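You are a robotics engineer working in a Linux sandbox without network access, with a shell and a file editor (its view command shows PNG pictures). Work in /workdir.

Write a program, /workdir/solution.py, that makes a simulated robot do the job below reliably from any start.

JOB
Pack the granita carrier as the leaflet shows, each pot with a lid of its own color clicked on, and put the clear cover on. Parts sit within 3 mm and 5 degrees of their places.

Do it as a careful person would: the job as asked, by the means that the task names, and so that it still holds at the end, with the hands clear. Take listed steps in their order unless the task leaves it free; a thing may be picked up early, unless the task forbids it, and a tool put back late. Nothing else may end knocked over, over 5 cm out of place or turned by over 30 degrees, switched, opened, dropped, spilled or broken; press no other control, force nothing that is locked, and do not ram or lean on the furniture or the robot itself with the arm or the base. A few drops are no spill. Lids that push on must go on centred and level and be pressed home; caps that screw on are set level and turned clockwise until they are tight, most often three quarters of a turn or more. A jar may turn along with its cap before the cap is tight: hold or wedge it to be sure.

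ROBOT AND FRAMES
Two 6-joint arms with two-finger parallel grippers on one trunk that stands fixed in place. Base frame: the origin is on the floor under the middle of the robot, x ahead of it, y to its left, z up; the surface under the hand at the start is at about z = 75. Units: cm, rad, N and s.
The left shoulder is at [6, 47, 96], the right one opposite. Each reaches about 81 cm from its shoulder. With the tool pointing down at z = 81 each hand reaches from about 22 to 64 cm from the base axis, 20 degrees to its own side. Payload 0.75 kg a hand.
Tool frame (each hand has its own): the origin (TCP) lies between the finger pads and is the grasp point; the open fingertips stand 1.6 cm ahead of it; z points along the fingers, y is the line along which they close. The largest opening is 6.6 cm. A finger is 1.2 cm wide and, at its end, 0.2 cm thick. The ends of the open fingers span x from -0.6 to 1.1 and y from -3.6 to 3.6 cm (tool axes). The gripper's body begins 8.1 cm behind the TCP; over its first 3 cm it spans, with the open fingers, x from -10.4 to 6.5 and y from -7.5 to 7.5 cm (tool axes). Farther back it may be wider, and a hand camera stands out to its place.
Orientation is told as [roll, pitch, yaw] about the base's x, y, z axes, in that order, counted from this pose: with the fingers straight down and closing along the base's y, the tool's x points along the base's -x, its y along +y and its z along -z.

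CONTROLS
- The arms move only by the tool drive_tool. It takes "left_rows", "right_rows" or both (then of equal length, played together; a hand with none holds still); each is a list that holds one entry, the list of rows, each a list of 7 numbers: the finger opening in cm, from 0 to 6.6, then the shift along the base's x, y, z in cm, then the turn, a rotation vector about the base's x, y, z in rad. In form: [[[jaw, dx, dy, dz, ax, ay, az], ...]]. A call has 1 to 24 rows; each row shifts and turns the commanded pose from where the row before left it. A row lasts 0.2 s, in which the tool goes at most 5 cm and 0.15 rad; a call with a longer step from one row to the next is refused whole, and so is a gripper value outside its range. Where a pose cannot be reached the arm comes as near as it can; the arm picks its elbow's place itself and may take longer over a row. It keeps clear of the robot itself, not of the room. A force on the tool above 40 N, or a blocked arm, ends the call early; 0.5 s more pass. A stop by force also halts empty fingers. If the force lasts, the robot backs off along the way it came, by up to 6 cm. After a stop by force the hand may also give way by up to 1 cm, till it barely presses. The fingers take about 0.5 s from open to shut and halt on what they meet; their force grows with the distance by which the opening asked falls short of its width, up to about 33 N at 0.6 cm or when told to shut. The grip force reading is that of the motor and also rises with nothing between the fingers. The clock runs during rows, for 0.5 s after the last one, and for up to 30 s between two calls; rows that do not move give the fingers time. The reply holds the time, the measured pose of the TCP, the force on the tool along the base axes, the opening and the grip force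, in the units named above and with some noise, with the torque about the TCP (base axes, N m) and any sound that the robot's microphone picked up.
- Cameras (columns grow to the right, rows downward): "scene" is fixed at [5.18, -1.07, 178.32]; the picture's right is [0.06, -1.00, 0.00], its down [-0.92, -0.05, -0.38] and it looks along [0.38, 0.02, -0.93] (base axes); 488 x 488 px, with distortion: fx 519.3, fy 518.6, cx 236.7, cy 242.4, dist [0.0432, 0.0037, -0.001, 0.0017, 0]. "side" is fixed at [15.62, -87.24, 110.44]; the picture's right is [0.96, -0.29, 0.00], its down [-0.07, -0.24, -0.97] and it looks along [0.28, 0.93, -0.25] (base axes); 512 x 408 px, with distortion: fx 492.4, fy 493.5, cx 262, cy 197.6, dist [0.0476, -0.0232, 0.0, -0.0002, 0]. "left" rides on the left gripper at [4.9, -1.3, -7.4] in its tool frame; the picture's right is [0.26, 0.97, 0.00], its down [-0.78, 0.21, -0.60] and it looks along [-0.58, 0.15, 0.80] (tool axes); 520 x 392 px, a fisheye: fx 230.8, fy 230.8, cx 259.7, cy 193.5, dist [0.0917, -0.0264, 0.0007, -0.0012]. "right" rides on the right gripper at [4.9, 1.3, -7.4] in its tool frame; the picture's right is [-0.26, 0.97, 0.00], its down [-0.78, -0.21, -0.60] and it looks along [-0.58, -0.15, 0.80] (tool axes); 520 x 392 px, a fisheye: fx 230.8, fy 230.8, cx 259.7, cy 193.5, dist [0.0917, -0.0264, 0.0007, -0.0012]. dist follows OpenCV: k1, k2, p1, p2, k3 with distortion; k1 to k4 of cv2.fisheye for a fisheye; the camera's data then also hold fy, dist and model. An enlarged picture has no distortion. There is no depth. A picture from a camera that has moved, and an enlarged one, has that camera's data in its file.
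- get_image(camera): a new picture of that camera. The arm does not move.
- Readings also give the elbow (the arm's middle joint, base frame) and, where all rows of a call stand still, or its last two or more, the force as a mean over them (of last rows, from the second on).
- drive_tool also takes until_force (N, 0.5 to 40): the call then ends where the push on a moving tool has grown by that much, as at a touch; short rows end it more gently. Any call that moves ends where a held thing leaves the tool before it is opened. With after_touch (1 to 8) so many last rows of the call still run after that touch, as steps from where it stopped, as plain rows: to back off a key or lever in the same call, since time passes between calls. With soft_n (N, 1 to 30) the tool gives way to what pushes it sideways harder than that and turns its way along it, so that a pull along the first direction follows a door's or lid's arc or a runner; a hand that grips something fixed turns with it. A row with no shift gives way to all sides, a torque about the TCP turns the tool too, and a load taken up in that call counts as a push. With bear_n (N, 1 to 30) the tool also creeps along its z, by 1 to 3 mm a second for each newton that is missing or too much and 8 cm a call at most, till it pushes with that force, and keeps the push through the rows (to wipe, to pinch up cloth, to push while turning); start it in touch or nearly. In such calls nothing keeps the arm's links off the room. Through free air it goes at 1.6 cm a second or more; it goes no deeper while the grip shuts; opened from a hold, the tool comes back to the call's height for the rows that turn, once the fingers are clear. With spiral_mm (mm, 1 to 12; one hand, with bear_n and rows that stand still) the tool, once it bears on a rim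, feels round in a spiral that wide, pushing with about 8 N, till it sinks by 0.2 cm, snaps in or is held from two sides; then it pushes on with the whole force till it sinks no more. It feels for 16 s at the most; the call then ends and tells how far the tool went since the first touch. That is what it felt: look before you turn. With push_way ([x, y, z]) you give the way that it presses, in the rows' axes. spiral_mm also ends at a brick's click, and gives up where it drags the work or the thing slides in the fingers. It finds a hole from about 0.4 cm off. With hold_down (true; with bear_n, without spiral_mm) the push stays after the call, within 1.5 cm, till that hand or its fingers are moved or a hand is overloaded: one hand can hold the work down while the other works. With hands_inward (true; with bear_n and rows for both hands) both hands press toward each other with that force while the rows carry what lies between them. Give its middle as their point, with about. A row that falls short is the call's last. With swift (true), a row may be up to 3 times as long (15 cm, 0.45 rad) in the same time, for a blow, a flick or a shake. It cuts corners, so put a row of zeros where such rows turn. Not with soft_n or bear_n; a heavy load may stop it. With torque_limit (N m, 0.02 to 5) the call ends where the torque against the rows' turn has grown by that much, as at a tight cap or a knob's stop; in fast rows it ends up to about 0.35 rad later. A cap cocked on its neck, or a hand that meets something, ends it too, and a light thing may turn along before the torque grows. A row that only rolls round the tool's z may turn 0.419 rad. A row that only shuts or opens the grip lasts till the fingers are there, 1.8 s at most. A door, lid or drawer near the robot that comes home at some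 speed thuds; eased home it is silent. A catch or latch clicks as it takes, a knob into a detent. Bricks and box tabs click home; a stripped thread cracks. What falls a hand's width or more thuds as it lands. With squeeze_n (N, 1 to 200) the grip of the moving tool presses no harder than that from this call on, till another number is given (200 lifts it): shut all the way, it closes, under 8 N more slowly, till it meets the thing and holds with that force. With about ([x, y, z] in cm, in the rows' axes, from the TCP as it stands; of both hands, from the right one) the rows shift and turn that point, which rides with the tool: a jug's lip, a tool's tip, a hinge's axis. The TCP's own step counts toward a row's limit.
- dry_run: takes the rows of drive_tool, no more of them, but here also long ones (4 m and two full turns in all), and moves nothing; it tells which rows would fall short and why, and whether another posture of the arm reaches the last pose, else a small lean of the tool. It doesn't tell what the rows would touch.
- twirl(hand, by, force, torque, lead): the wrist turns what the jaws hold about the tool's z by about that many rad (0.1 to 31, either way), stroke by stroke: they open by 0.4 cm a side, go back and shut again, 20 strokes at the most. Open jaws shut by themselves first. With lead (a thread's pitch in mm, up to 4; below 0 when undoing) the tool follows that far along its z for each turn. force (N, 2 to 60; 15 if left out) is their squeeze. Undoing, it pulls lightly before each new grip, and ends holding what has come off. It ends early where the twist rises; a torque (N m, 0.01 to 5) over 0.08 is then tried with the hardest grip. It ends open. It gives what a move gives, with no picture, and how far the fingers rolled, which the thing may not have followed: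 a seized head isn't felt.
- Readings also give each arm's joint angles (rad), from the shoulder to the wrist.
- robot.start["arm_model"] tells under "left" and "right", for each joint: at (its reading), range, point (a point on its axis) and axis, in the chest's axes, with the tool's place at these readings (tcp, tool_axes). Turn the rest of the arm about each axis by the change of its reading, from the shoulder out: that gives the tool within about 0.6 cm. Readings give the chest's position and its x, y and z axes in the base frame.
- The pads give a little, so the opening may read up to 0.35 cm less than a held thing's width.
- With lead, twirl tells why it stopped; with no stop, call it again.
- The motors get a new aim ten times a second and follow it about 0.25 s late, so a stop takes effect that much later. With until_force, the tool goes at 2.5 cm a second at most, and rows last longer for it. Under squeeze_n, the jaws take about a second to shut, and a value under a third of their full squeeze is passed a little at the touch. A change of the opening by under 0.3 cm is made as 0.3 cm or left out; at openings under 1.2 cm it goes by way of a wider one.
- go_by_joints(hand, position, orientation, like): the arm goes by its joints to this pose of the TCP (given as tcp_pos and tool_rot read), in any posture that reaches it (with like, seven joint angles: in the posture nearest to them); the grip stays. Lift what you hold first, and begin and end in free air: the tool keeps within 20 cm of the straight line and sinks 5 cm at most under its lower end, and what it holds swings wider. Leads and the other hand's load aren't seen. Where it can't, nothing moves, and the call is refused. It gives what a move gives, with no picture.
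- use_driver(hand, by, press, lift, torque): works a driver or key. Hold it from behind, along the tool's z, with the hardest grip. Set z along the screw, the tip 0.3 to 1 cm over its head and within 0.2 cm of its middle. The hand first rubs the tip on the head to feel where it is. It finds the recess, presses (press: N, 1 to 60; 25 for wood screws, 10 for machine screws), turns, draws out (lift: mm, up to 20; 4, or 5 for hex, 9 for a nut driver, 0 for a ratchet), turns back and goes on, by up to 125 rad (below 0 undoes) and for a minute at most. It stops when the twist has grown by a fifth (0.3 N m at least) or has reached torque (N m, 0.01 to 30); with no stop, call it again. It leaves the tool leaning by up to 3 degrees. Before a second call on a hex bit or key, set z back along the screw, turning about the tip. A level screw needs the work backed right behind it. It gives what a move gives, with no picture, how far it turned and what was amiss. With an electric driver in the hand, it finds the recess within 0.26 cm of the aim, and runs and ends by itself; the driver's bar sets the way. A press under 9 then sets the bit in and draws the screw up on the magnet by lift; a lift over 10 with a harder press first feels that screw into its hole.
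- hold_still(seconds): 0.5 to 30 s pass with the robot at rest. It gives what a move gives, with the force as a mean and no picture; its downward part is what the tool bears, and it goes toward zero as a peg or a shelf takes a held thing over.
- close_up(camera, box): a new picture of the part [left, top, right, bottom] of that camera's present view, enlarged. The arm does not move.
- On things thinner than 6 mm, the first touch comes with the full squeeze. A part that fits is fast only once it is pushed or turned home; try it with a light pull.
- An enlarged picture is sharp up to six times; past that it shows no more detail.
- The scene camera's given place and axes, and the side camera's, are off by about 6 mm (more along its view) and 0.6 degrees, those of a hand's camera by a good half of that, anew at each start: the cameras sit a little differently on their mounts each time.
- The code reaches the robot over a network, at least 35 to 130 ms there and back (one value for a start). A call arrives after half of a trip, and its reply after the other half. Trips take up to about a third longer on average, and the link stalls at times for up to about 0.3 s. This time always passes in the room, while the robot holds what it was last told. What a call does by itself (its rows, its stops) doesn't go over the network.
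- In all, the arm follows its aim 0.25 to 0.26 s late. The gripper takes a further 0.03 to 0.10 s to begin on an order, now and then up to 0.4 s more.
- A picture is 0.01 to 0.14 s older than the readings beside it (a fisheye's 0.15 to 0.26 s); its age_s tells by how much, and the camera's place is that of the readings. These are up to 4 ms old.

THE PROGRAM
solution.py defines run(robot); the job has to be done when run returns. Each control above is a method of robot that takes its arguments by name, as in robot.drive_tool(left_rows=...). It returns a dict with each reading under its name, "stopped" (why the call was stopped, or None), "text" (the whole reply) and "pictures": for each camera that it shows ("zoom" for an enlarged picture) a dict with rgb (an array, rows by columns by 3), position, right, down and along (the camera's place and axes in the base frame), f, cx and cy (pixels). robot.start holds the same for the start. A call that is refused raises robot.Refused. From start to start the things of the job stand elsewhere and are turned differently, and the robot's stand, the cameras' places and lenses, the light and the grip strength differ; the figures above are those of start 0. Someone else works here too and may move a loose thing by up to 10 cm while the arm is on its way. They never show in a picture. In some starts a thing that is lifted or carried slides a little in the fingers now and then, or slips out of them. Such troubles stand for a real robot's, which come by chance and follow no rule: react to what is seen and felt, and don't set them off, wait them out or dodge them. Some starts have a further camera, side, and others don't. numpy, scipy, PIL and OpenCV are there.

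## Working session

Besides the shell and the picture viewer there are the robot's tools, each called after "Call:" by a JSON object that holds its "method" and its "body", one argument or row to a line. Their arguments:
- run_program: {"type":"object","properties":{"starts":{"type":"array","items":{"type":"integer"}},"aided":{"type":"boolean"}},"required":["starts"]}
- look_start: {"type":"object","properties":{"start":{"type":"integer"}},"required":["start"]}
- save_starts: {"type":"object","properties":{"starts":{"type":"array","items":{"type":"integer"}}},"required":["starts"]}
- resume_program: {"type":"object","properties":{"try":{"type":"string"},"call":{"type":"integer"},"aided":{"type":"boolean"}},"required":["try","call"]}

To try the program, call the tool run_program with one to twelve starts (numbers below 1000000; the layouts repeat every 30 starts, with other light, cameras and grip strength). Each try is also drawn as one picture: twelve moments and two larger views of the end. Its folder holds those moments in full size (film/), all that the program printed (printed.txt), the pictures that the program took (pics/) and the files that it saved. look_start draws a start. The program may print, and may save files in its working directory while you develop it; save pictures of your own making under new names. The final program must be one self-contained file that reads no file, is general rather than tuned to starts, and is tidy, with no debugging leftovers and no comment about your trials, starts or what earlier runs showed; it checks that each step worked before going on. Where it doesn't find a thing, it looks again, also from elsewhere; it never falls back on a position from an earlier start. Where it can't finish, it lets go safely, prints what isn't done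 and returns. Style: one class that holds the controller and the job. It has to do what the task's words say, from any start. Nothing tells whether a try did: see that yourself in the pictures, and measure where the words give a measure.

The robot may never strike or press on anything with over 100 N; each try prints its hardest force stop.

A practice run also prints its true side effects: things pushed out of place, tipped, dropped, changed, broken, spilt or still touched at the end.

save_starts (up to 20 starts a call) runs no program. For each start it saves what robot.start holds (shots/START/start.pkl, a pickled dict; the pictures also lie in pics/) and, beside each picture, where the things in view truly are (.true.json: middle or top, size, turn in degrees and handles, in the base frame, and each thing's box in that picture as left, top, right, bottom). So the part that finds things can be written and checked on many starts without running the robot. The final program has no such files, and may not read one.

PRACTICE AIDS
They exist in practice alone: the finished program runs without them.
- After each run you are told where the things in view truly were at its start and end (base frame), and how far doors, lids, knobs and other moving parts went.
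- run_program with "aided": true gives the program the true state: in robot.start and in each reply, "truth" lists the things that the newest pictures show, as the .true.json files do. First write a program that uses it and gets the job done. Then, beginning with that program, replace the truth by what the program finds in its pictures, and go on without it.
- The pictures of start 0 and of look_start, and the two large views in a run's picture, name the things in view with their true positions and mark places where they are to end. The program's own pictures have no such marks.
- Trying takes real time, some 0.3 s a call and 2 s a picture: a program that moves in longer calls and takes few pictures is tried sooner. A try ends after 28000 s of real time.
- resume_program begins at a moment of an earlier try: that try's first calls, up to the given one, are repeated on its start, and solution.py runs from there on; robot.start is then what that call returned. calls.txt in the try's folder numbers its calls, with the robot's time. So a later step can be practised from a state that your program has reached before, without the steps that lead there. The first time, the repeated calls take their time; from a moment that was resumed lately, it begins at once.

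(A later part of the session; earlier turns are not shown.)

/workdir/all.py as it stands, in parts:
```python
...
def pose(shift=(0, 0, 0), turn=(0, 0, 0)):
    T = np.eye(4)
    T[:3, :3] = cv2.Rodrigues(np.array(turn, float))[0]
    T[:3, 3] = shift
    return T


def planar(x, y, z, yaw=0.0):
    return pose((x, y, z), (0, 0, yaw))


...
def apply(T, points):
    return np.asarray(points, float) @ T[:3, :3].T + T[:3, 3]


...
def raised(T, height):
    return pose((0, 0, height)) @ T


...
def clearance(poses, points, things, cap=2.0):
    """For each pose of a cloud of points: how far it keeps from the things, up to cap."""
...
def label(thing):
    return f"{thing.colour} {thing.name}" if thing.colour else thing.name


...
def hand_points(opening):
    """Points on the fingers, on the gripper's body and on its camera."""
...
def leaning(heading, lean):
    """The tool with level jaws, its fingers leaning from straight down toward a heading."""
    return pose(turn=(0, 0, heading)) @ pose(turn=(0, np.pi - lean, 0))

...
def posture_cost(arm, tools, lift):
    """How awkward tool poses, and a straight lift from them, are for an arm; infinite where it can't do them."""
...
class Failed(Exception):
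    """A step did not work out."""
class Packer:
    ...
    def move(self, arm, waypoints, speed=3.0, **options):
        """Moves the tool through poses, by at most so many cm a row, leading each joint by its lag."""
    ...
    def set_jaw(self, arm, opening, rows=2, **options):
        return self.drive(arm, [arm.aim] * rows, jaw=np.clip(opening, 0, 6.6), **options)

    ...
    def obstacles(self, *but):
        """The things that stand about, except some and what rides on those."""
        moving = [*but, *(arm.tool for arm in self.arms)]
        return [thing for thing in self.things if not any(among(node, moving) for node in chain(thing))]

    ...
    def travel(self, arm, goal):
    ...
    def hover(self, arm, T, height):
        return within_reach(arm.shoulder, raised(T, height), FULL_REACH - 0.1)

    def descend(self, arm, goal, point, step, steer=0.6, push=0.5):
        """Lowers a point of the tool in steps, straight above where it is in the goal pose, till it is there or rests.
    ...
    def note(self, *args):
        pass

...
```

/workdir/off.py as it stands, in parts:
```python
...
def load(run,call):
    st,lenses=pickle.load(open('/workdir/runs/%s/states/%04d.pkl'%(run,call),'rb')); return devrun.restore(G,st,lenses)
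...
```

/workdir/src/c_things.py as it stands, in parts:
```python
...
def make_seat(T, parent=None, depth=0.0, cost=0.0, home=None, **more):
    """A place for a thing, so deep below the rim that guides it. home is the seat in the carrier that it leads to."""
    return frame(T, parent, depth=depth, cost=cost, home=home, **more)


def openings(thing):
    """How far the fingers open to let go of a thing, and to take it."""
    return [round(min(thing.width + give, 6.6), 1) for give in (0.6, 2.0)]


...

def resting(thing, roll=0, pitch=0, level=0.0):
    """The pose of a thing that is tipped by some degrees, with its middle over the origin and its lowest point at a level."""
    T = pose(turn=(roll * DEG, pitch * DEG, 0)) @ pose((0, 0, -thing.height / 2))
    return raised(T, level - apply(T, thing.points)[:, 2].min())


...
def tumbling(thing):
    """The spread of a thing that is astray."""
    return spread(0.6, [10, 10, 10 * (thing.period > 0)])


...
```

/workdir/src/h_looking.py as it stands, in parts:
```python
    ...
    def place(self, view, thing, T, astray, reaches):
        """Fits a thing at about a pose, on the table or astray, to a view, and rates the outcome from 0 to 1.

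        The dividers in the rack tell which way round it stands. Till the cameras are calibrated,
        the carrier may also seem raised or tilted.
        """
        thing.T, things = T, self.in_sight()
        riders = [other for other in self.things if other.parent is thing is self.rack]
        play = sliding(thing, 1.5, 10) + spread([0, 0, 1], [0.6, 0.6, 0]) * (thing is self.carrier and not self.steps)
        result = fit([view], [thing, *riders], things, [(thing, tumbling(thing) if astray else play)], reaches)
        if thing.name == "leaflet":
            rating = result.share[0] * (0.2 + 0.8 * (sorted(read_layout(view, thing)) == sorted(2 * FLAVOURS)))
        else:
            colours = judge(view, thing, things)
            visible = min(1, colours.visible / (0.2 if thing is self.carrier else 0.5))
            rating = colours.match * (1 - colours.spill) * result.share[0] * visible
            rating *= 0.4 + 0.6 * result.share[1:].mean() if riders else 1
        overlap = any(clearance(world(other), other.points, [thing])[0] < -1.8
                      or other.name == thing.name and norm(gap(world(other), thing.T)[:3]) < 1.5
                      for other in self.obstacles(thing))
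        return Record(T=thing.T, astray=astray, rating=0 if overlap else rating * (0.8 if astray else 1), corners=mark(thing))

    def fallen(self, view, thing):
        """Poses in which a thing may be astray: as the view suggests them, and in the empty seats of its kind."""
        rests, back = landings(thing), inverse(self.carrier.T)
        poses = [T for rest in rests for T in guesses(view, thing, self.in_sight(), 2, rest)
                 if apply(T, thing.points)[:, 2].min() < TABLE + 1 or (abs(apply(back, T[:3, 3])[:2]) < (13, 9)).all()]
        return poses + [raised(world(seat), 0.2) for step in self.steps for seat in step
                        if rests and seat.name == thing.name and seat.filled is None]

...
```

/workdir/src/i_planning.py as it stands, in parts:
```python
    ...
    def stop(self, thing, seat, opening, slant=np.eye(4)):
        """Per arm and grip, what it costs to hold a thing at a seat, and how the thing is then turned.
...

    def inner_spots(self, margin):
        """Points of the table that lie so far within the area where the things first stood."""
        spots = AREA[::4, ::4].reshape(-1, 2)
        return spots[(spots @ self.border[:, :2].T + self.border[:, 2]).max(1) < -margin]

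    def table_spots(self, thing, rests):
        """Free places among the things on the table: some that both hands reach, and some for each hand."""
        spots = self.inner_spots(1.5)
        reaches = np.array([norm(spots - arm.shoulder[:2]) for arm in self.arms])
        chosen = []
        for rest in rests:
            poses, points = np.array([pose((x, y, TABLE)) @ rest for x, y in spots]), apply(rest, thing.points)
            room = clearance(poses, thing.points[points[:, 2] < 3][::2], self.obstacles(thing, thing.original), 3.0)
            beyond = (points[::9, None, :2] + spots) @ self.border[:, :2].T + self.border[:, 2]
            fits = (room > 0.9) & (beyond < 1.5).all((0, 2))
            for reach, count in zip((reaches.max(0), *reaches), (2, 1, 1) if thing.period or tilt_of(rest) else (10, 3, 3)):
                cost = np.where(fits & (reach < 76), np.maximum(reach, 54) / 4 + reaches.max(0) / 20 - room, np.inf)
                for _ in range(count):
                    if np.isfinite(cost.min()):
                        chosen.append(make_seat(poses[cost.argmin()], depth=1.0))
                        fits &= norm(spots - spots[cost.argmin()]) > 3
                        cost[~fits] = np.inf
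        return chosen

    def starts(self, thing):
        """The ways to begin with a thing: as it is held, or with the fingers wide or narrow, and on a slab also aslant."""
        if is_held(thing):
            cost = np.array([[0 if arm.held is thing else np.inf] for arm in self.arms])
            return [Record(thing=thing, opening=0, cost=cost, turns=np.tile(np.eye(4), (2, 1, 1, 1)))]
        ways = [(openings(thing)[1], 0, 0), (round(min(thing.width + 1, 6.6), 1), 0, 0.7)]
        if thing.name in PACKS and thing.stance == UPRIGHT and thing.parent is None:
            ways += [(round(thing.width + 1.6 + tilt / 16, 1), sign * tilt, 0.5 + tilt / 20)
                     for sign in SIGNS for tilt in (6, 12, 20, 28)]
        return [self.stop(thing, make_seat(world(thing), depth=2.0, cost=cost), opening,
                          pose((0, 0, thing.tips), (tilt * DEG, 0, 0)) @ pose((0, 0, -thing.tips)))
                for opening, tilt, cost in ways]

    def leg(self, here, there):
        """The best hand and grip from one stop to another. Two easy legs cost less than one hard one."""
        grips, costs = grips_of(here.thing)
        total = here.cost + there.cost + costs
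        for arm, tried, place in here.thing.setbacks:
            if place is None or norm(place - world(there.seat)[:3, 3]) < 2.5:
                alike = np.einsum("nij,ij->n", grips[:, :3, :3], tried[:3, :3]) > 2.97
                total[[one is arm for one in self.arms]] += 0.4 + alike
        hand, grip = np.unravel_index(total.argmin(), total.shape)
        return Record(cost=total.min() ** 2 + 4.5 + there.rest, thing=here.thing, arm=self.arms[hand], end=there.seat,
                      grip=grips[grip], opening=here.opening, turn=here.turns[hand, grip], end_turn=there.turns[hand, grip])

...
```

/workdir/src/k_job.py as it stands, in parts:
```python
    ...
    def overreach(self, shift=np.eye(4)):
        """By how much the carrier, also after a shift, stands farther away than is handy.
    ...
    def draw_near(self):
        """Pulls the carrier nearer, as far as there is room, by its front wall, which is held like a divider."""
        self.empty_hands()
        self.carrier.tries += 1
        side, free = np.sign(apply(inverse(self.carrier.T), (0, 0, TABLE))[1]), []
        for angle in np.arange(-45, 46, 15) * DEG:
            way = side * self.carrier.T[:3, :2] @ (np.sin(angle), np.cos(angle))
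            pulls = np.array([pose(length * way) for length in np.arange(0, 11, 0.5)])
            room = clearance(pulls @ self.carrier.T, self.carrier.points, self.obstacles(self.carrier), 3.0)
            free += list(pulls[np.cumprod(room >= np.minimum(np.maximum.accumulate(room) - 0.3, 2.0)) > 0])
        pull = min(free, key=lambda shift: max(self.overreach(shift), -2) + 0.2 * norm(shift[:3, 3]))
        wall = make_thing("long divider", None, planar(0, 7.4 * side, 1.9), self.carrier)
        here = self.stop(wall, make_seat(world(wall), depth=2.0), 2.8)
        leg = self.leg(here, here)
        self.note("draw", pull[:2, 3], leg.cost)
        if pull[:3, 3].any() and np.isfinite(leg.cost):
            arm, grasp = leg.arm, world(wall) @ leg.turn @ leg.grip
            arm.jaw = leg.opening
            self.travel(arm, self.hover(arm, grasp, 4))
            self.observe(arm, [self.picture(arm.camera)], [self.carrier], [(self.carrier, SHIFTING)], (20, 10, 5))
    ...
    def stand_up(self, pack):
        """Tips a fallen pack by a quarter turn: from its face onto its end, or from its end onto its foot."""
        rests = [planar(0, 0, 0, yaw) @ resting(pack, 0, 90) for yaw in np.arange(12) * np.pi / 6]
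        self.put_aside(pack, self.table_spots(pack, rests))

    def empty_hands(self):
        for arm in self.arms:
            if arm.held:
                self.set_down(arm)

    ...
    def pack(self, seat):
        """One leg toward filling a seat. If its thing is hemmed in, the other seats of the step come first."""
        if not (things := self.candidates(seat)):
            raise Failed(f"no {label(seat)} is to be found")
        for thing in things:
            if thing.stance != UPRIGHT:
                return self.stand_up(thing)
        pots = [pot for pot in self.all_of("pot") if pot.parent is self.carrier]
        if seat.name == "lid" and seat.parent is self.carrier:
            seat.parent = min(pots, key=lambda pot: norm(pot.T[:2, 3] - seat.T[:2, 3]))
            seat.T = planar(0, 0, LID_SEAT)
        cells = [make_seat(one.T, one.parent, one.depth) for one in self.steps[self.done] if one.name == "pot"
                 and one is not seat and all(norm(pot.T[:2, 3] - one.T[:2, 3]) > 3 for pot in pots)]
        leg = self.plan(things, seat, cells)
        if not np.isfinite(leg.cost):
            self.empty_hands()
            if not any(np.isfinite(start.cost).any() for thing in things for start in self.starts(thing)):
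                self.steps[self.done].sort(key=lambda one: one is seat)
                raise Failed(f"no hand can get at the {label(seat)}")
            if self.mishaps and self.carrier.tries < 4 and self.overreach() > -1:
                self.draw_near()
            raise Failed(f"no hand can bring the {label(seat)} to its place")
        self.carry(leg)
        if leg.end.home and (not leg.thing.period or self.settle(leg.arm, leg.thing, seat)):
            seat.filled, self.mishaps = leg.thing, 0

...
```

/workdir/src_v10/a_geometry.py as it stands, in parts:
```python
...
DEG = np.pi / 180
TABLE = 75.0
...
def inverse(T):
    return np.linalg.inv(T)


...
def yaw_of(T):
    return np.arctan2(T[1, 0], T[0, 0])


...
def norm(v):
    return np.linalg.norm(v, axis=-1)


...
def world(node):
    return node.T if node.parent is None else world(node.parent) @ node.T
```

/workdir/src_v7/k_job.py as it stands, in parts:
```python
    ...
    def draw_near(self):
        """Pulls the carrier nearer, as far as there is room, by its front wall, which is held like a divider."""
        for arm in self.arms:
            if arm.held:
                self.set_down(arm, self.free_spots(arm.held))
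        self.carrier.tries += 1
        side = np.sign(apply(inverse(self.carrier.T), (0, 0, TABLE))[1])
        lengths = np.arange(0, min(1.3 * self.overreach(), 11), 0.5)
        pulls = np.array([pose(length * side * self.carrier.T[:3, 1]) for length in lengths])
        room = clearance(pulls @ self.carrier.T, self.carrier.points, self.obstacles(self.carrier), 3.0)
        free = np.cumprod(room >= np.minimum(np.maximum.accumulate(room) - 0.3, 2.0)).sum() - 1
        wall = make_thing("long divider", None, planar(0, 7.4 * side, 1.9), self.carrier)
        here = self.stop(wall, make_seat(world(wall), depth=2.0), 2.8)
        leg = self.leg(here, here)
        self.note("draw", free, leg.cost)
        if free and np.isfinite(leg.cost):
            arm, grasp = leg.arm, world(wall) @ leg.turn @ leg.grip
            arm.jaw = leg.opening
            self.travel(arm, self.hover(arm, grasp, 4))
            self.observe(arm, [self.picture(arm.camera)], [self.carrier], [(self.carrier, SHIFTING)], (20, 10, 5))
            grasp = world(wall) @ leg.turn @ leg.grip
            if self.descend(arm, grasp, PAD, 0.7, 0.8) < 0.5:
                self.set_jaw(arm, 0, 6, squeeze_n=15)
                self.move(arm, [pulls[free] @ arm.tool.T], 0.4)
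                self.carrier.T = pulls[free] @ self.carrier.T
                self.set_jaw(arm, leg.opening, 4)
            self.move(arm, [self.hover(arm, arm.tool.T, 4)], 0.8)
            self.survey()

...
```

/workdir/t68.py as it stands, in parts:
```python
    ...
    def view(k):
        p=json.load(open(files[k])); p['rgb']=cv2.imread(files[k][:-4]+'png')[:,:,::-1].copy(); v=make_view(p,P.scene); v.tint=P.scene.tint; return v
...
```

View /workdir/pics/m.png

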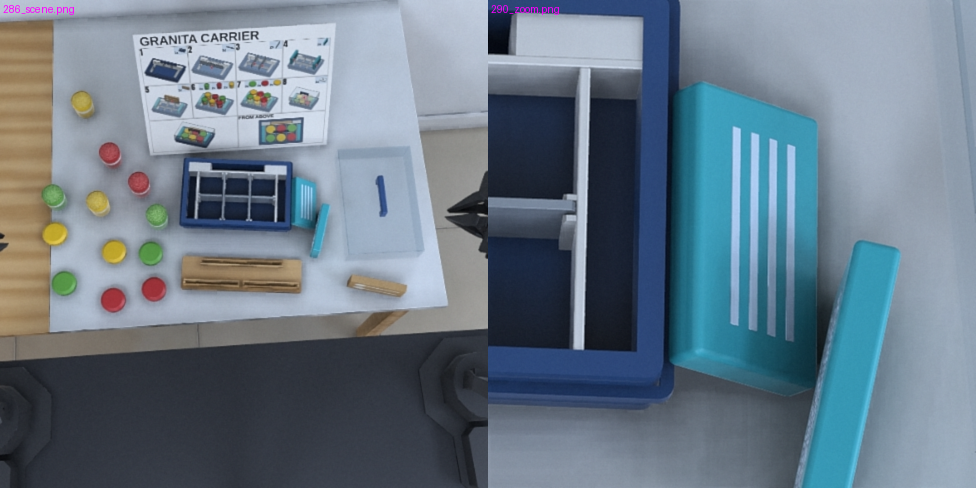

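```bash
cd /workdir; cat src/g_control.py; cat res.sh; cat solution.py
```

```text
PATIENCE = 7


class Failed(Exception):
    """A step did not work out."""


class Packer:
    """Controls both arms and packs the carrier."""

    def __init__(self, robot):
        self.robot = robot
        self.arms = [self.make_arm("left", 1), self.make_arm("right", -1)]
        self.scene = self.make_camera("scene")
        self.things = [make_thing(*sort) for sort in STOCK]
        self.carrier, self.rack, self.leaflet = self.things[:3]
        self.things += [make_thing(name, None, planar(x, y, 1.2), self.rack) for name, x, y in RACK_SLOTS]
        self.clicked, self.doubted, self.border = False, [], None
        self.steps, self.done, self.mishaps = [], 0, 0
        self.take_readings(robot.start)
        for arm in self.arms:
            arm.aim = forward(arm.shoulder, arm.q)

    # ------------------------------------------------------------------------
    # The arms
    # ------------------------------------------------------------------------

    def make_camera(self, name, tool=None):
        picture = self.robot.start["pictures"][name]
        camera = frame((inverse(tool.T) if tool else np.eye(4)) @ camera_pose(picture), tool, name=name, tint=None)
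        camera.lens = make_view(picture, camera)
        return camera

    def make_arm(self, hand, side):
        tool = frame(self.read_pose(self.robot.start, hand), shape=hand_body(), hand=hand)
        return Record(hand=hand, side=side, shoulder=np.array([6.0, 47.0 * side, 96.0]), tool=tool,
                      senses=np.array([-side, 1, 1, -side, 1, -side]), camera=self.make_camera(hand, tool),
                      offsets=np.zeros(6), fix=np.eye(4), bias=np.zeros(6), jaw=6.6, held=None, parked=False, sightings=[],
                      tips=[frame(np.eye(4), tool, shape=finger_tip(s)) for s in SIGNS],
                      roots=[frame(np.eye(4), tool, shape=finger_root(s)) for s in SIGNS],
                      limbs=[frame(np.eye(4), shape=limb(30.0)) for _ in range(2)])

    @staticmethod
    def read_pose(reply, hand):
        T = pose(reply[hand + "_tcp_pos"])
        T[:3, :3] = Rotation.from_euler("xyz", reply[hand + "_tool_rot"]).as_matrix() @ np.diag([-1, 1, -1])
        return T

    def take_readings(self, reply):
        for arm in self.arms:
            arm.q = np.delete(reply[arm.hand + "_joint angles"], 2) * arm.senses
            if arm.q[4] < 0:
                arm.q = joints_for(arm.shoulder, forward(arm.shoulder, arm.q))
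            arm.width = min(reply[arm.hand + "_gripper_width"], 6.6)
            arm.force = np.array(reply[arm.hand + "_contact_force"])
            self.place_arm(arm, self.read_pose(reply, arm.hand))

    @staticmethod
    def place_arm(arm, reading):
        """Sets the arm's model from the tool pose that its motors tell."""
        for _ in range(2):
            J = jacobian(arm.shoulder, arm.q) * LEVER[:, None]
            error = gap(forward(arm.shoulder, arm.q), reading) * LEVER
            arm.q = arm.q + np.linalg.solve(J.T @ J + 0.5 * np.eye(6), J.T @ error)
        joints = links(arm.shoulder, arm.q + arm.offsets)
        arm.reckoned = joints[-1] @ inverse(forward(arm.shoulder, arm.q)) @ reading
        arm.tool.T = arm.fix @ arm.reckoned
        arm.limbs[0].T, arm.limbs[1].T = joints[1] @ pose(turn=(0, 0.2, 0)), joints[2]
        for s, tip, root in zip(SIGNS, arm.tips, arm.roots):
            tip.T = root.T = pose((0, s * arm.width / 2, 0))

    def drive(self, arm, poses, jaw=None, **options):
        """Sends the motors' aim through tool poses. Returns why it was stopped, or None."""
        arm.jaw = arm.jaw if jaw is None else float(jaw)
        rows = []
        for step in map(gap, [arm.aim, *poses], poses):
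            count = int(max(norm(step[:3]) / 4.9, norm(step[3:]) / 0.147)) + 1
            rows += [[arm.jaw, *(step / count).tolist()]] * count
        for first in range(0, len(rows), 24):
            reply = self.robot.drive_tool(**{arm.hand + "_rows": [rows[first:first + 24]]}, **options)
            self.take_readings(reply)
            self.clicked |= "snap" in reply["text"] or "click" in reply["text"]
            if reply["stopped"]:
                arm.aim = forward(arm.shoulder, arm.q)
                return reply["stopped"]
        arm.aim = poses[-1]
        return None

    @staticmethod
    def lag(arm):
        return np.clip(joints_for(arm.shoulder, arm.aim) - arm.q - sag(arm.q), -0.3, 0.3)

    def note_lag(self, arm, sense):
        """A joint rests anywhere within its friction's play round the bias, and at the edge if it has just moved."""
        lag, play = self.lag(arm), friction_play(arm.q)
        arm.bias = np.where(sense, lag - sense * play, np.clip(arm.bias, lag - play, lag + play)).clip(-0.06, 0.06)

    def move(self, arm, waypoints, speed=3.0, **options):
        """Moves the tool through poses, by at most so many cm a row, leading each joint by its lag."""
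        path = joints_for(arm.shoulder, inverse(arm.fix) @ sweep([arm.tool.T, *waypoints], speed)) - arm.offsets
        start, slack, aims = arm.q, self.lag(arm) - arm.bias, []
        for previous, q in zip(path, path[1:]):
            slack = np.clip(slack + 30 * (q - previous), -friction_play(q), friction_play(q))
            aims.append(forward(arm.shoulder, q + sag(q) + arm.bias + slack))
        stopped = self.drive(arm, aims + aims[-1:], **options)
        if not stopped:
            recent = arm.q - start if len(path) < 4 else path[-1] - path[-3]
            self.note_lag(arm, np.where(abs(recent) > 0.003, np.sign(recent), 0))
        return stopped

    def nudge(self, arm, shift, point=PAD, **options):
        """Shifts a point of the tool a little. The aim is not turned, since the motors take turns in coarse steps."""
        J = jacobian(arm.shoulder, arm.q)
        lead = np.linalg.solve(J.T @ J + 1e-4 * np.eye(6), J[:3].T)
        effect = J[:3] + np.cross(J[3:].T, arm.tool.T[:3, :3] @ point).T
        start, slack, play, step = arm.q, self.lag(arm) - arm.bias, friction_play(arm.q), np.zeros(3)
        for _ in range(60):
            pull = slack + lead @ step
            step += 0.6 * (shift - effect @ (pull - np.clip(pull, -play, play)))
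        was = apply(arm.tool.T, point)  # dev
        stopped = self.drive(arm, [pose(step) @ arm.aim] * 2, **options)
        self.note("nudge", step[2] > 0.5 * shift[2] and shift[2] < -0.14, shift * 10, step * 10, (apply(arm.tool.T, point) - was) * 10)
        if not stopped:
            moved = arm.q - start
            sense = np.where((abs(moved) > 0.25 * play) & (moved * (lead @ step) > 0), np.sign(moved), 0)
            self.note_lag(arm, sense)
        return stopped

    def set_jaw(self, arm, opening, rows=2, **options):
        return self.drive(arm, [arm.aim] * rows, jaw=np.clip(opening, 0, 6.6), **options)

    def relax(self, arm):
        """Takes the push off whatever the hand touches."""
        self.drive(arm, [forward(arm.shoulder, arm.q + sag(arm.q) + arm.bias)] * 2)

    def obstacles(self, *but):
        """The things that stand about, except some and what rides on those."""
        moving = [*but, *(arm.tool for arm in self.arms)]
        return [thing for thing in self.things if not any(among(node, moving) for node in chain(thing))]

    def route(self, arm, goal):
        """Waypoints to a tool pose: up, across with room to spare, and down, with a pause at each corner."""
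        start, obstacles = arm.tool.T, self.obstacles()
        points, ample = hand_points(round(arm.jaw, 1)), 2.5
        if arm.held:
            points, ample = np.r_[points, swing(arm.held)], 3.5
        options = []
        low, high = sorted((start[2, 3], goal[2, 3]))
        levels = [*(high + np.array([0, 2, 4, 6, 9, 12, 16])), *np.arange(low, high - 2, 3)[::-1]]
        for detour, level in itertools.product((0, 8, 20), levels):
            across = [within_reach(arm.shoulder, raised(T, max(level - T[2, 3], 0)), FULL_REACH - 0.3) for T in (start, goal)]
            if detour:
                across.insert(1, half_way(arm.shoulder, *across, detour))
            poses = sweep(across, 2.0)
            q = joints_for(arm.shoulder, poses) - arm.offsets
            if abs(np.diff(q, axis=0)).max() < 0.5 and (q > JOINT_LOW).all() and (q < JOINT_HIGH).all():
                lowest = (poses[:, 2, :3] @ points.T + poses[:, 2, 3:]).min() - TABLE
                options.append((min(clearance(poses, points, obstacles, ample).min(), lowest), across))
                if options[-1][0] >= ample:
                    break
        room, across = max(options, key=lambda option: option[0], default=(-1, None))
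        if room < 0.2:
            raise Failed("there is no free way for the arm")
        corners = [T for T in across if min(norm(gap(T, end) * LEVER) for end in (start, goal)) > 0.05]
        return [*np.repeat(corners, 3, axis=0), goal]

    def travel(self, arm, goal):
        for other in self.arms:
            if other is not arm:
                self.park(other)
        arm.parked = False
        if stopped := self.move(arm, self.route(arm, goal)):
            raise Failed(f"the {arm.hand} arm was stopped on its way: {stopped}")
        arm.tool.T, arm.fix = arm.reckoned, np.eye(4)

    def park(self, arm):
        """Takes a hand out to its side, looking inward or with its load upright.

        Going there by the joints also tells the motors' aim exactly.
        """
        if arm.parked:
            return
        T = unrolled(arm.tool.T, 0) if arm.held else leaning(-65 * DEG * arm.side, 45 * DEG)
        T[:3, 3] = (28.0, 52.0 * arm.side, 125.0) + HAND_LENGTH * T[:3, 2]
        if not self.carrier.lost or arm.tool.T[2, 3] < TABLE + 18:
            self.move(arm, self.route(arm, T), 3.0 if arm.held else 4.5)
        try:
            angles = Rotation.from_matrix(T[:3, :3] @ np.diag([-1, 1, -1])).as_euler("xyz")
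            like = np.insert(joints_for(arm.shoulder, T) * arm.senses, 2, 0)
            self.take_readings(self.robot.go_by_joints(hand=arm.hand, position=T[:3, 3].tolist(),
                                                       orientation=angles.tolist(), like=like.tolist()))
            arm.aim, arm.bias = T, np.zeros(6)
            self.note_lag(arm, np.zeros(6))
        except self.robot.Refused:
            self.move(arm, [T])
        arm.parked = True
cat > /workdir/solution.py <<EE
import sys; sys.path.insert(0,'/workdir')
import devrun
def run(robot): devrun.main(robot,resume='/workdir/runs/$1/states/$(printf %04d $2).pkl')
EE
import sys,os; sys.path.insert(0,'/workdir')
import devrun
def run(robot): devrun.main(robot,resume=open('/workdir/resume.txt').read().strip(),body=body)
def body(G,P,D):
    for arm in P.arms:
        arm.aim=G['forward'](arm.shoulder,arm.q); arm.parked=False; arm.fix=G['np'].eye(4); arm.tool.T=arm.reckoned
    goal=P.steps[P.done]
    pack=P.advance
    def advance():
        if all(s.filled is not None for s in goal) or sum(s.filled is not None for s in goal)>n+1: raise SystemExit
        return pack()
    n=sum(s.filled is not None for s in goal); P.advance=advance
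    try:
        P.recover(); P.run()
    except SystemExit: P.wind_up()
```

```bash
cd /workdir; grep -n "def guesses" -A48 src/e_search.py; grep -n "def clearance" -A22 src/*.py
```

```text
55:def guesses(view, thing, others, most, rest=np.eye(4)):
56-    """Poses on the table, likeliest first, at which the picture has the thing's colour in about its outline."""
57-    printed = thing.name == "leaflet"
58-    corners = apply(rest, np.vstack([part.vertices for part in thing.shape if PAINTS[part.paint] == thing.paint]))
59-    middle = (corners.min(0) + corners.max(0)) / 2
60-    mask = np.isin(hues(view), [PAINTS.index(paint) for paint in (("blue", "teal", *FLAVOURS) if printed else [thing.paint])])
61-    rows, columns = np.nonzero(mask)
62-    expected = cast(others, world(view.camera)[:3, 3], sight(view, np.c_[columns, rows].astype(float)))[1]
63-    mask[rows, columns] = expected != hues(view)[rows, columns]
64-    levels = middle[2] + np.ptp(corners[:, 2]) * np.array([0] if printed else [-0.2, 0.5])
65-    maps = [pixels(view, np.dstack([AREA, np.full(AREA.shape[:2], TABLE + z)])).astype(np.float32) for z in levels]
66-    seen = np.mean([cv2.remap(mask.astype(np.float32), uv, None, cv2.INTER_LINEAR) for uv in maps], 0)
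67-    if thing.paint == "wood":
68-        patches = cv2.connectedComponents((seen > 0.6).astype(np.uint8))[1]
69-        expanse = (patches > 0) & (np.bincount(patches.ravel())[patches] * GRID ** 2 > 400)
70-        seen[cv2.dilate(expanse.astype(np.uint8), disc(1)) > 0] *= 0.5
71-    if printed:
72-        yaws = np.arange(-130, -49, 10) * DEG
73-    else:
74-        yaws = np.zeros(1) if thing.period == 0 and tilt_of(rest) < 0.1 else np.arange(0, 180, 7.5) * DEG
75-    filters = [footprint((corners - middle)[:, :2], yaw, thing.name == "carrier") for yaw in yaws]
76-    scores = np.array([cv2.filter2D(seen, -1, kernel) for kernel in filters])
77-    best, found = scores.max(0), []
78-    for _ in range(most):
79-        if best.max() < 0.2:
80-            break
81-        i, j = np.unravel_index(best.argmax(), best.shape)
82-        for half_turn in (0, np.pi) if thing.period > np.pi and not printed or tilt_of(rest) > 0.1 else (0,):
83-            found.append(planar(*AREA[i, j], TABLE, yaws[scores[:, i, j].argmax()] + half_turn)
84-                         @ pose((-middle[0], -middle[1], 0)) @ rest)
85-        best[norm(AREA - AREA[i, j]) < 0.5 * np.ptp(corners[:, :2], axis=0).max()] = 0
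86-    return found
87-
88-
89-def judge(view, thing, things):
90-    """How well the picture's colours bear a thing out.
91-
92-    match: the share of its visible colour that is right; spill: the share of its surround that has its colour
93-    for no other reason; visible and shown: the share of it, and the pixels of it, that are in view.
94-    """
95-    eye, (low, high) = world(view.camera)[:3, 3], bounds([part for part in thing.shape if part.paint >= FIRST_HUE])
96-    uv = pixels(view, apply(world(thing), list(itertools.product(*zip(low - 0.8, high + 0.8)))))
97-    first, last = np.maximum(uv.min(0), -view.size / 2), np.minimum(uv.max(0), 1.5 * view.size)
98-    step = max(np.sqrt(np.prod(np.maximum(last - first, 1)) / 3000), 0.7)
99-    grid = np.stack(np.meshgrid(*[np.arange(a, max(b, a + 1), step) for a, b in zip(first, last)]), -1)
100-    uv = grid.reshape(-1, 2)
101-    rays = sight(view, uv)
102-    depth, own, _ = cast([thing], eye, rays)
103-    behind, without, _ = cast([other for other in things if other is not thing], eye, rays)
src/b_shapes.py:93:def clearance(poses, points, things, cap=2.0):
src/b_shapes.py-94-    """For each pose of a cloud of points: how far it keeps from the things, up to cap."""
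src/b_shapes.py-95-    poses = np.reshape(poses, (-1, 4, 4))
src/b_shapes.py-96-    cloud = (points @ poses[:, :3, :3].transpose(0, 2, 1) + poses[:, None, :3, 3]).reshape(-1, 3)
src/b_shapes.py-97-    room = np.full(len(cloud), cap)
src/b_shapes.py-98-    for thing in things:
src/b_shapes.py-99-        T, (low, high) = world(thing), bounds(thing.hull)
src/b_shapes.py-100-        corners = apply(T, list(itertools.product(*zip(low, high))))
src/b_shapes.py-101-        near = np.flatnonzero(cloud[:, 2] < corners[:, 2].max() + cap)
src/b_shapes.py-102-        near = near[((cloud[near] > corners.min(0) - cap) & (cloud[near] < corners.max(0) + cap)).all(1)]
src/b_shapes.py-103-        local = apply(inverse(T), cloud[near])
src/b_shapes.py-104-        for part in thing.hull if len(near) else ():
src/b_shapes.py-105-            beyond = norm(np.maximum(np.maximum(part.low - local, local - part.high), 0))
src/b_shapes.py-106-            inner = beyond < cap
src/b_shapes.py-107-            depth = (local[inner] @ part.planes[:, :3].T + part.planes[:, 3]).max(1, initial=-np.inf)
src/b_shapes.py-108-            depth = np.where(beyond[inner] > 0, np.maximum(depth, beyond[inner]), depth)
src/b_shapes.py-109-            room[near[inner]] = np.minimum(room[near[inner]], depth)
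src/b_shapes.py-110-    return room.reshape(len(poses), -1).min(1)
src/b_shapes.py-111-
src/b_shapes.py-112-
src/b_shapes.py-113-def skin(solids, pitch):
src/b_shapes.py-114-    """Points about a pitch apart on the edges and faces of solids."""
src/b_shapes.py-115-    points = []
```

```bash
cd /workdir; cp -r src src_v11; cat > p12.py <<'EOF'
import re
def sub(f,a,b):
    s=open(f).read(); assert s.count(a)==1,(f,a,s.count(a)); open(f,'w').write(s.replace(a,b))
sub('src/k_job.py','''    def empty_hands(self):
''','''    def drag_clear(self, pack):
        """Draws a fallen pack toward more room, with the shut fingertips on its top. One that leans then comes to rest."""
        self.empty_hands()
        others, top = self.obstacles(pack), apply(pack.T, (0, 0, pack.height))
        pulls = np.array([planar(0, 0, 0, yaw) @ pose((3, 0, 0), (0, 0, -yaw)) for yaw in np.arange(24) * 15 * DEG])
        pull = pulls[clearance(pulls @ pack.T, pack.points, others, 3.0).argmax()]
        tools = np.array([pose(top) @ leaning(yaw * DEG, lean * DEG) @ pose(-PAD)
                          for yaw in range(-90, 91, 15) for lean in (0, 15, 30)])
        costs = np.array([posture_cost(arm, tools, 4) - clearance(tools, hand_points(0), others) for arm in self.arms])
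        if np.isfinite(costs.min()):
            hand, best = np.unravel_index(costs.argmin(), costs.shape)
            arm, touch = self.arms[hand], tools[best]
            self.set_jaw(arm, 0, 4, squeeze_n=5)
            self.travel(arm, self.hover(arm, touch, 3))
            self.descend(arm, raised(touch, -1.5), PAD, 0.35, push=0.6)
            self.note("drag", pull[:2, 3], arm.tool.T[:3, 3], top, arm.force)
            self.move(arm, [raised(pull @ arm.tool.T, max(TABLE + pack.height - top[2], -1.5) - 0.6)], 0.4)
            self.note("dragged", arm.tool.T[:3, 3], arm.force)
            self.move(arm, [self.hover(arm, pull @ touch, 3)], 0.8)
            self.set_jaw(arm, 3, 3, squeeze_n=200)

    def empty_hands(self):
''')
sub('src/k_job.py','''        for thing in things:
            if thing.stance != UPRIGHT:
                return self.stand_up(thing)
''','''        for thing in things:
            if thing.name in PACKS and thing.astray and not self.can_take(thing):
                self.drag_clear(thing)
                raise Failed(f"the {label(thing)} has fallen where no hand can get at it")
            if thing.stance != UPRIGHT:
                return self.stand_up(thing)
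''')
sub('src/k_job.py','''            if not any(np.isfinite(start.cost).any() for thing in things for start in self.starts(thing)):
''','''            if not any(map(self.can_take, things)):
''')
sub('src/i_planning.py','''    def leg(self, here, there):
''','''    def can_take(self, thing):
        return any(np.isfinite(start.cost).any() for start in self.starts(thing))

    def leg(self, here, there):
''')
EOF
python3 p12.py; cat resume.txt
```

```text
/workdir/runs/055_start178/states/0225.pkl
```

Call:
{"method": "resume_program", "body": {
  "try": "runs/055_start178",
  "call": 241
}}

```text
start 178: the program ran to its end; ended at 852 s after 240 calls; force stops 0; side effects: none; picture: runs/057_start178/film.png
truly, at the start (base frame, cm): carrier base middle [53.1, -3.1, 77.1], turned -96.0 degrees; long divider middle [36.8, -3.1, 77.8], turned -95.0 degrees; short divider middle [32.6, 3.9, 77.8], turned -95.0 degrees; freezer pack middle [42.8, -20.9, 78.1], turned -16.0 degrees; short divider middle [31.4, -9.2, 77.8], turned -95.0 degrees; freezer pack middle [55.9, -22.1, 78.1], turned -14.0 degrees; spoon packet middle [29.4, -32.1, 77.8], turned -105.0 degrees; granita pot middle [78.1, 31.9, 77.7], turned -134.0 degrees; granita pot middle [56.6, 19.0, 77.7], turned -89.0 degrees; granita pot middle [54.8, 38.4, 77.7], turned -160.0 degrees; granita pot middle [48.5, 15.2, 77.7], turned -76.0 degrees; granita pot middle [52.6, 28.5, 77.7], turned 52.0 degrees; granita pot middle [64.4, 25.5, 77.7], turned -91.0 degrees; carrier cover middle [48.7, -34.9, 79.3], turned -1.0 degrees; pot lid middle [46.9, 38.8, 75.8], turned -4.0 degrees; pot lid middle [32.4, 16.8, 75.8], turned -112.0 degrees
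truly, at the end (base frame, cm): carrier base middle [53.1, -3.1, 77.1], turned -96.0 degrees; long divider middle [52.0, -2.9, 77.6], turned -96.0 degrees; short divider middle [51.7, -5.9, 77.6], turned 174.0 degrees; freezer pack middle [42.7, -21.2, 78.1], turned -20.0 degrees; short divider middle [52.4, 0.0, 77.6], turned -6.0 degrees; freezer pack middle [56.3, -20.8, 75.9], turned -10.0 degrees; spoon packet middle [29.4, -32.1, 77.8], turned -105.0 degrees; granita pot middle [78.1, 31.9, 77.7], turned -134.0 degrees; granita pot middle [56.6, 19.0, 77.7], turned -89.0 degrees; granita pot middle [54.8, 38.4, 77.7], turned -160.0 degrees; granita pot middle [48.5, 15.2, 77.7], turned -76.0 degrees; granita pot middle [52.6, 28.5, 77.7], turned 52.0 degrees; granita pot middle [64.4, 25.5, 77.7], turned -91.0 degrees; carrier cover middle [48.7, -34.9, 79.3], turned -1.0 degrees; pot lid middle [46.9, 38.8, 75.8], turned -4.0 degrees; pot lid middle [32.4, 16.8, 75.8], turned -112.0 degrees
Gave up: the freezer pack has fallen where no hand can get at it. Not packed: freezer pack, freezer pack, spoon packet, green pot, red pot, red pot, yellow pot, yellow pot, green pot, green lid, red lid, red lid, yellow lid, yellow lid, green lid, cover.
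```

```bash
cd /workdir; grep -v -E "seek (red|green|yellow|spoon|cover|rack|leaflet|carrier)|nudge" runs/057_start178/log.txt | cut -c1-200 | head -70
```

```text
  11 seek freezer pack False 0.66 [ 50.38 -15.37] -5.85 ASTRAY (0, 2, 1) 77.07 36.47
  12 seek freezer pack False 0.72 [ 43.14 -20.82] 162.91
  26 PACK step 2 call 251 t 61
  39 drag [ 2.9  -0.78] [ 50.4  -18.15  80.07] [ 50.08 -18.38  78.5 ] [-0.9 -1.  12.3]
  40 dragged [ 53.28 -18.54  78.36] [-14.   -7.6   7.2]
  42 FAILED the freezer pack has fallen where no hand can get at it
  48 seek freezer pack False 0.59 [ 53.22 -15.79] -9.76 ASTRAY (0, 2, 1) 76.18 1.46
  48 PACK step 2 call 273 t 85
  66 drag [ 2.6 -1.5] [ 52.88 -18.8   78.52] [ 52.7  -18.86  77.96] [ 9.4  6.6 12.7]
  67 dragged [ 55.62 -18.81  78.5 ] [-14.6  -6.8  19.1]
  69 FAILED the freezer pack has fallen where no hand can get at it
  76 seek freezer pack False 0.66 [ 55.67 -24.38] 170.37 ASTRAY (0, 2, 1) 73.91 2.55
  76 PACK step 2 call 301 t 110
  89 drag [2.6 1.5] [ 56.4  -21.21  78.53] [ 56.16 -21.3   75.69] [10.9  8.2 11.1]
  90 dragged [ 58.83 -19.83  78.54] [-18.2  -9.9   3.9]
  92 FAILED the freezer pack has fallen where no hand can get at it
 101 seek freezer pack False 0.62 [ 58.15 -16.65] -9.34 ASTRAY (0, 2, 1) 76.13 1.86
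 102 seek freezer pack False 0.74 [ 43.07 -20.99] 160.80
 116 PACK step 2 call 341 t 171
 132 drag [-2.6 -1.5] [ 57.86 -19.67  78.51] [ 57.66 -19.74  77.91] [11.   5.5  9.3]
 133 dragged [ 55.94 -20.72  78.54] [13.9  8.   2. ]
 135 FAILED the freezer pack has fallen where no hand can get at it
 141 seek freezer pack False 0.65 [ 57.11 -18.16] -9.19 ASTRAY (0, 2, 1) 73.95 2.48
 141 PACK step 2 call 366 t 195
 152 drag [-2.12  2.12] [ 56.73 -21.12  78.53] [ 56.58 -21.2   75.73] [13.7  7.5  4.9]
 153 dragged [ 54.5  -18.91  79.03] [16.7 10.5 -7.2]
 155 FAILED the freezer pack has fallen where no hand can get at it
 162 seek freezer pack False 0.66 [ 57.37 -18.02] -9.17 ASTRAY (0, 2, 1) 73.81 2.43
 162 PACK step 2 call 387 t 219
 172 drag [-2.12  2.12] [ 56.97 -21.04  78.51] [ 56.84 -21.07  75.59] [ 9.   6.3 11.1]
 173 dragged [ 54.71 -18.84  79.15] [16.2 11.8 -6.6]
 175 FAILED the freezer pack has fallen where no hand can get at it
 184 seek freezer pack False 0.64 [ 56.38 -24.08] 170.78 ASTRAY (0, 2, 1) 73.82 2.67
 185 seek freezer pack False 0.69 [ 43.07 -20.98] 160.58
 199 PACK step 2 call 424 t 283
 211 drag [-2.12  2.12] [ 57.06 -20.93  78.53] [ 56.84 -21.01  75.59] [11.4  7.5  7.2]
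 212 dragged [ 55.02 -18.68  79.11] [16.9 12.  -6.6]
 214 FAILED the freezer pack has fallen where no hand can get at it
 221 seek freezer pack False 0.65 [ 57.54 -17.8 ] -9.24 ASTRAY (0, 2, 1) 73.87 2.39
 221 PACK step 2 call 446 t 306
 234 drag [-2.6  1.5] [ 57.13 -20.78  78.55] [ 57.   -20.85  75.65] [15.   9.   5.4]
 235 dragged [ 54.49 -19.18  78.86] [16.  11.  -5.8]
 237 FAILED the freezer pack has fallen where no hand can get at it
 240 END t 318
```

View /workdir/runs/057_start178/film.png

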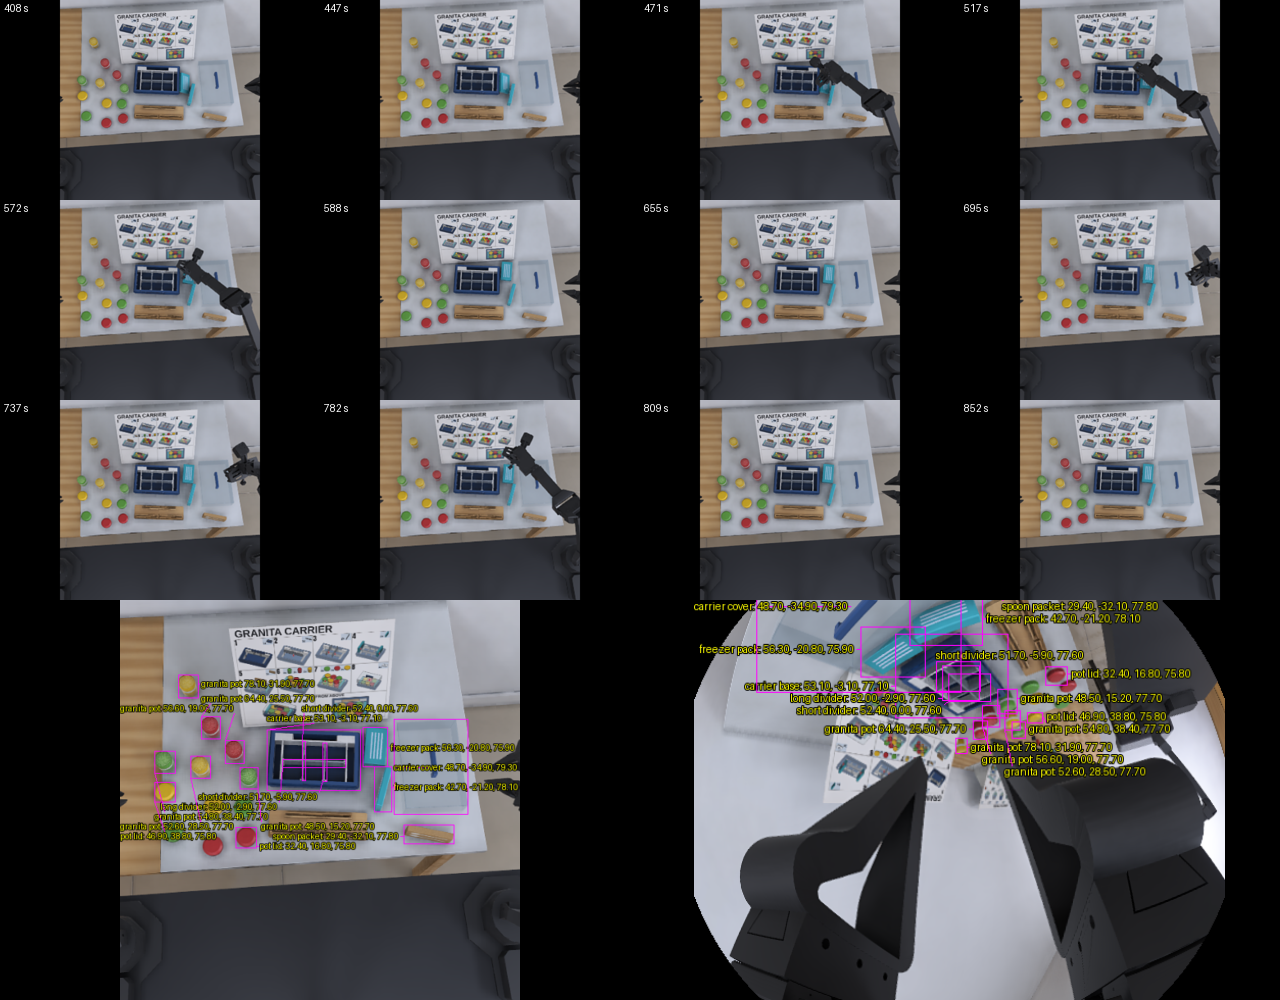

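```bash
cd /workdir; cat > p13.py <<'EOF'
def sub(f,a,b):
    s=open(f).read(); assert s.count(a)==1,(f,a,s.count(a)); open(f,'w').write(s.replace(a,b))
sub('src/k_job.py','''        side, free = np.sign(apply(inverse(self.carrier.T), (0, 0, TABLE))[1]), []
        for angle in np.arange(-45, 46, 15) * DEG:
            way = side * self.carrier.T[:3, :2] @ (np.sin(angle), np.cos(angle))
            pulls = np.array([pose(length * way) for length in np.arange(0, 11, 0.5)])
            room = clearance(pulls @ self.carrier.T, self.carrier.points, self.obstacles(self.carrier), 3.0)
            free += list(pulls[np.cumprod(room >= np.minimum(np.maximum.accumulate(room) - 0.3, 2.0)) > 0])
        pull = min(free, key=lambda shift: max(self.overreach(shift), -2) + 0.2 * norm(shift[:3, 3]))
''','''        side = np.sign(apply(inverse(self.carrier.T), (0, 0, TABLE))[1])
        pulls = self.free_pulls(self.carrier, yaw_of(self.carrier.T) + np.arange(45, 136, 15) * side * DEG, 2.0)
        pull = min(pulls, key=lambda shift: max(self.overreach(shift), -2) + 0.2 * norm(shift[:3, 3]))
''')
sub('src/i_planning.py','''    def starts(self, thing):
''','''    def free_pulls(self, thing, headings, ample):
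        """Shifts over the table, toward some headings, on which a thing keeps ample room or at least what it has."""
        free = []
        for heading in headings:
            pulls = np.array([planar(*length * np.array([np.cos(heading), np.sin(heading)])) for length in np.arange(0, 11, 0.5)])
            room = clearance(pulls @ thing.T, thing.points, self.obstacles(thing), 3.0)
            free += list(pulls[np.cumprod(room >= np.minimum(np.maximum.accumulate(room) - 0.3, ample)) > 0])
        return free

    def starts(self, thing):
''')
sub('src/k_job.py','''        """Draws a fallen pack toward more room, with the shut fingertips on its top. One that leans then comes to rest."""
        self.empty_hands()
        others, top = self.obstacles(pack), apply(pack.T, (0, 0, pack.height))
        pulls = np.array([planar(0, 0, 0, yaw) @ pose((3, 0, 0), (0, 0, -yaw)) for yaw in np.arange(24) * 15 * DEG])
        pull = pulls[clearance(pulls @ pack.T, pack.points, others, 3.0).argmax()]
''','''        """Draws a fallen pack, with the shut fingertips on its top, to where it lies level and a hand can take it."""
        self.empty_hands()
        others, top = self.obstacles(pack), apply(pack.T, (0, 0, pack.height))
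        level = planar(*pack.T[:2, 3], TABLE, yaw_of(pack.T))

        def awkwardness(shift):
            T = shift @ level
            cost = self.stop(pack, make_seat(T, depth=2.0), openings(pack)[1]).cost.min()
            return min(cost, 6) - clearance(T, pack.points, others)[0] + 0.1 * norm(shift[:3, 3]) + 10 * (self.outside(T[:2, 3]) > 0)

        pull = min(self.free_pulls(pack, np.arange(18) * 20 * DEG, 0.6)[::2], key=awkwardness)
''')
sub('src/i_planning.py','''    def inner_spots(self, margin):
        """Points of the table that lie so far within the area where the things first stood."""
        spots = AREA[::4, ::4].reshape(-1, 2)
        return spots[(spots @ self.border[:, :2].T + self.border[:, 2]).max(1) < -margin]
''','''    def outside(self, spots):
        """How far points of the table lie outside the area where the things first stood."""
        return (spots @ self.border[:, :2].T + self.border[:, 2]).max(-1)

    def inner_spots(self, margin):
        spots = AREA[::4, ::4].reshape(-1, 2)
        return spots[self.outside(spots) < -margin]
''')
sub('src/i_planning.py','''            beyond = (points[::9, None, :2] + spots) @ self.border[:, :2].T + self.border[:, 2]
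            fits = (room > 0.9) & (beyond < 1.5).all((0, 2))
''','''            fits = (room > 0.9) & (self.outside(points[::9, None, :2] + spots) < 1.5).all(0)
''')
sub('src/h_looking.py','''        result = fit([view], [thing, *riders], things, [(thing, tumbling(thing) if astray else play)], reaches)
''','''        result = fit([view], [thing, *riders], things, [(thing, tumbling(thing) if astray else play)], reaches)
        if astray and lowest(T, thing) < TABLE + 0.1:
            ray = thing.T[:3, 3] - world(view.camera)[:3, 3]
            thing.T = pose(ray * (TABLE - lowest(thing.T, thing)) / ray[2]) @ thing.T
''')
sub('src/h_looking.py','''if apply(T, thing.points)[:, 2].min() < TABLE + 1 or''','''if lowest(T, thing) < TABLE + 0.1 or''')
sub('src/c_things.py','''    return raised(T, level - apply(T, thing.points)[:, 2].min())
''','''    return raised(T, level - lowest(T, thing))
''')
sub('src/c_things.py','''def resting(thing''','''def lowest(T, thing):
    return apply(T, thing.points)[:, 2].min()


def resting(thing''')
sub('src/g_control.py','''                lowest = (poses[:, 2, :3] @ points.T + poses[:, 2, 3:]).min() - TABLE
                options.append((min(clearance(poses, points, obstacles, ample).min(), lowest), across))''','''                height = (poses[:, 2, :3] @ points.T + poses[:, 2, 3:]).min() - TABLE
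                options.append((min(clearance(poses, points, obstacles, ample).min(), height), across))''')
EOF
python3 p13.py; grep -n "def planar" -A4 src/a_geometry.py; grep -n "lowest" src/*.py | cut -c1-140
```

```text
27:def planar(x, y, z, yaw=0.0):
28-    return pose((x, y, z), (0, 0, yaw))
29-
30-
31-def inverse(T):
src/c_things.py:161:def lowest(T, thing):
src/c_things.py:166:    """The pose of a thing that is tipped by some degrees, with its middle over the origin and its lowest point at a lev
src/c_things.py:168:    return raised(T, level - lowest(T, thing))
src/h_looking.py:48:        if astray and lowest(T, thing) < TABLE + 0.1:
src/h_looking.py:50:            thing.T = pose(ray * (TABLE - lowest(thing.T, thing)) / ray[2]) @ thing.T
src/h_looking.py:67:                 if lowest(T, thing) < TABLE + 0.1 or (abs(apply(back, T[:3, 3])[:2]) < (13, 9)).all()]
```

```bash
cd /workdir; python3 - <<'EOF'
def sub(f,a,b):
    s=open(f).read(); assert s.count(a)==1,(f,a,s.count(a)); open(f,'w').write(s.replace(a,b))
sub('src/i_planning.py','''            pulls = np.array([planar(*length * np.array([np.cos(heading), np.sin(heading)])) for length in np.arange(0, 11, 0.5)])
''','''            pulls = np.array([planar(far * np.cos(heading), far * np.sin(heading), 0) for far in np.arange(0, 11, 0.5)])
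''')
EOF
cat > t80.py <<'EOF'
from off import *
for run,call,mid,tilt,yaw in (('056_start178',280,(49.9,-18.2,77.4),32,-6),('056_start178',280,(56.3,-20.8,75.9),0,-10)):
    P=load(run,call)
    pack=[t for t in P.things if t.astray][0]
    pack.T=pose(mid)@pose(turn=(0,0,yaw*DEG))@pose(turn=(tilt*DEG,0,0))@pose((0,0,-0.89))
    print(P.can_take(pack)); others=P.obstacles(pack)
    level = planar(*pack.T[:2, 3], TABLE, yaw_of(pack.T))
    t=time.time(); out=[]
    for shift in P.free_pulls(pack, np.arange(18) * 20 * DEG, 0.6)[::2]:
        T=shift@level
        cost = P.stop(pack, make_seat(T, depth=2.0), openings(pack)[1]).cost.min()
        out.append((min(cost, 6) - clearance(T, pack.points, others)[0] + 0.1 * norm(shift[:3, 3]) + 10 * (P.outside(T[:2, 3]) > 0),cost,*shift[:2,3],*T[:2,3],P.outside(T[:2,3])))
    print(len(out),time.time()-t); print(np.array(sorted(out))[:5])
EOF
python3 t80.py
```

```text
False
49 2.8616201877593994
[[  5.17    inf   7.05  -2.57  57.   -20.3   -9.99]
 [  5.26    inf   6.11  -2.22  56.06 -19.95 -10.98]
 [  5.76    inf   7.99  -2.91  57.94 -20.64  -9.  ]
 [  5.91    inf   5.17  -1.88  55.12 -19.61 -11.98]
 [  6.06    inf   0.     0.    49.95 -17.73 -17.45]]
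False
32 1.8729426860809326
[[  4.41    inf   0.     0.    56.3  -20.8  -10.55]
 [  4.41    inf   0.     0.    56.3  -20.8  -10.55]
 [  4.41    inf  -0.     0.    56.3  -20.8  -10.55]
 [  4.41    inf  -0.     0.    56.3  -20.8  -10.55]
 [  4.41    inf  -0.    -0.    56.3  -20.8  -10.55]]
```

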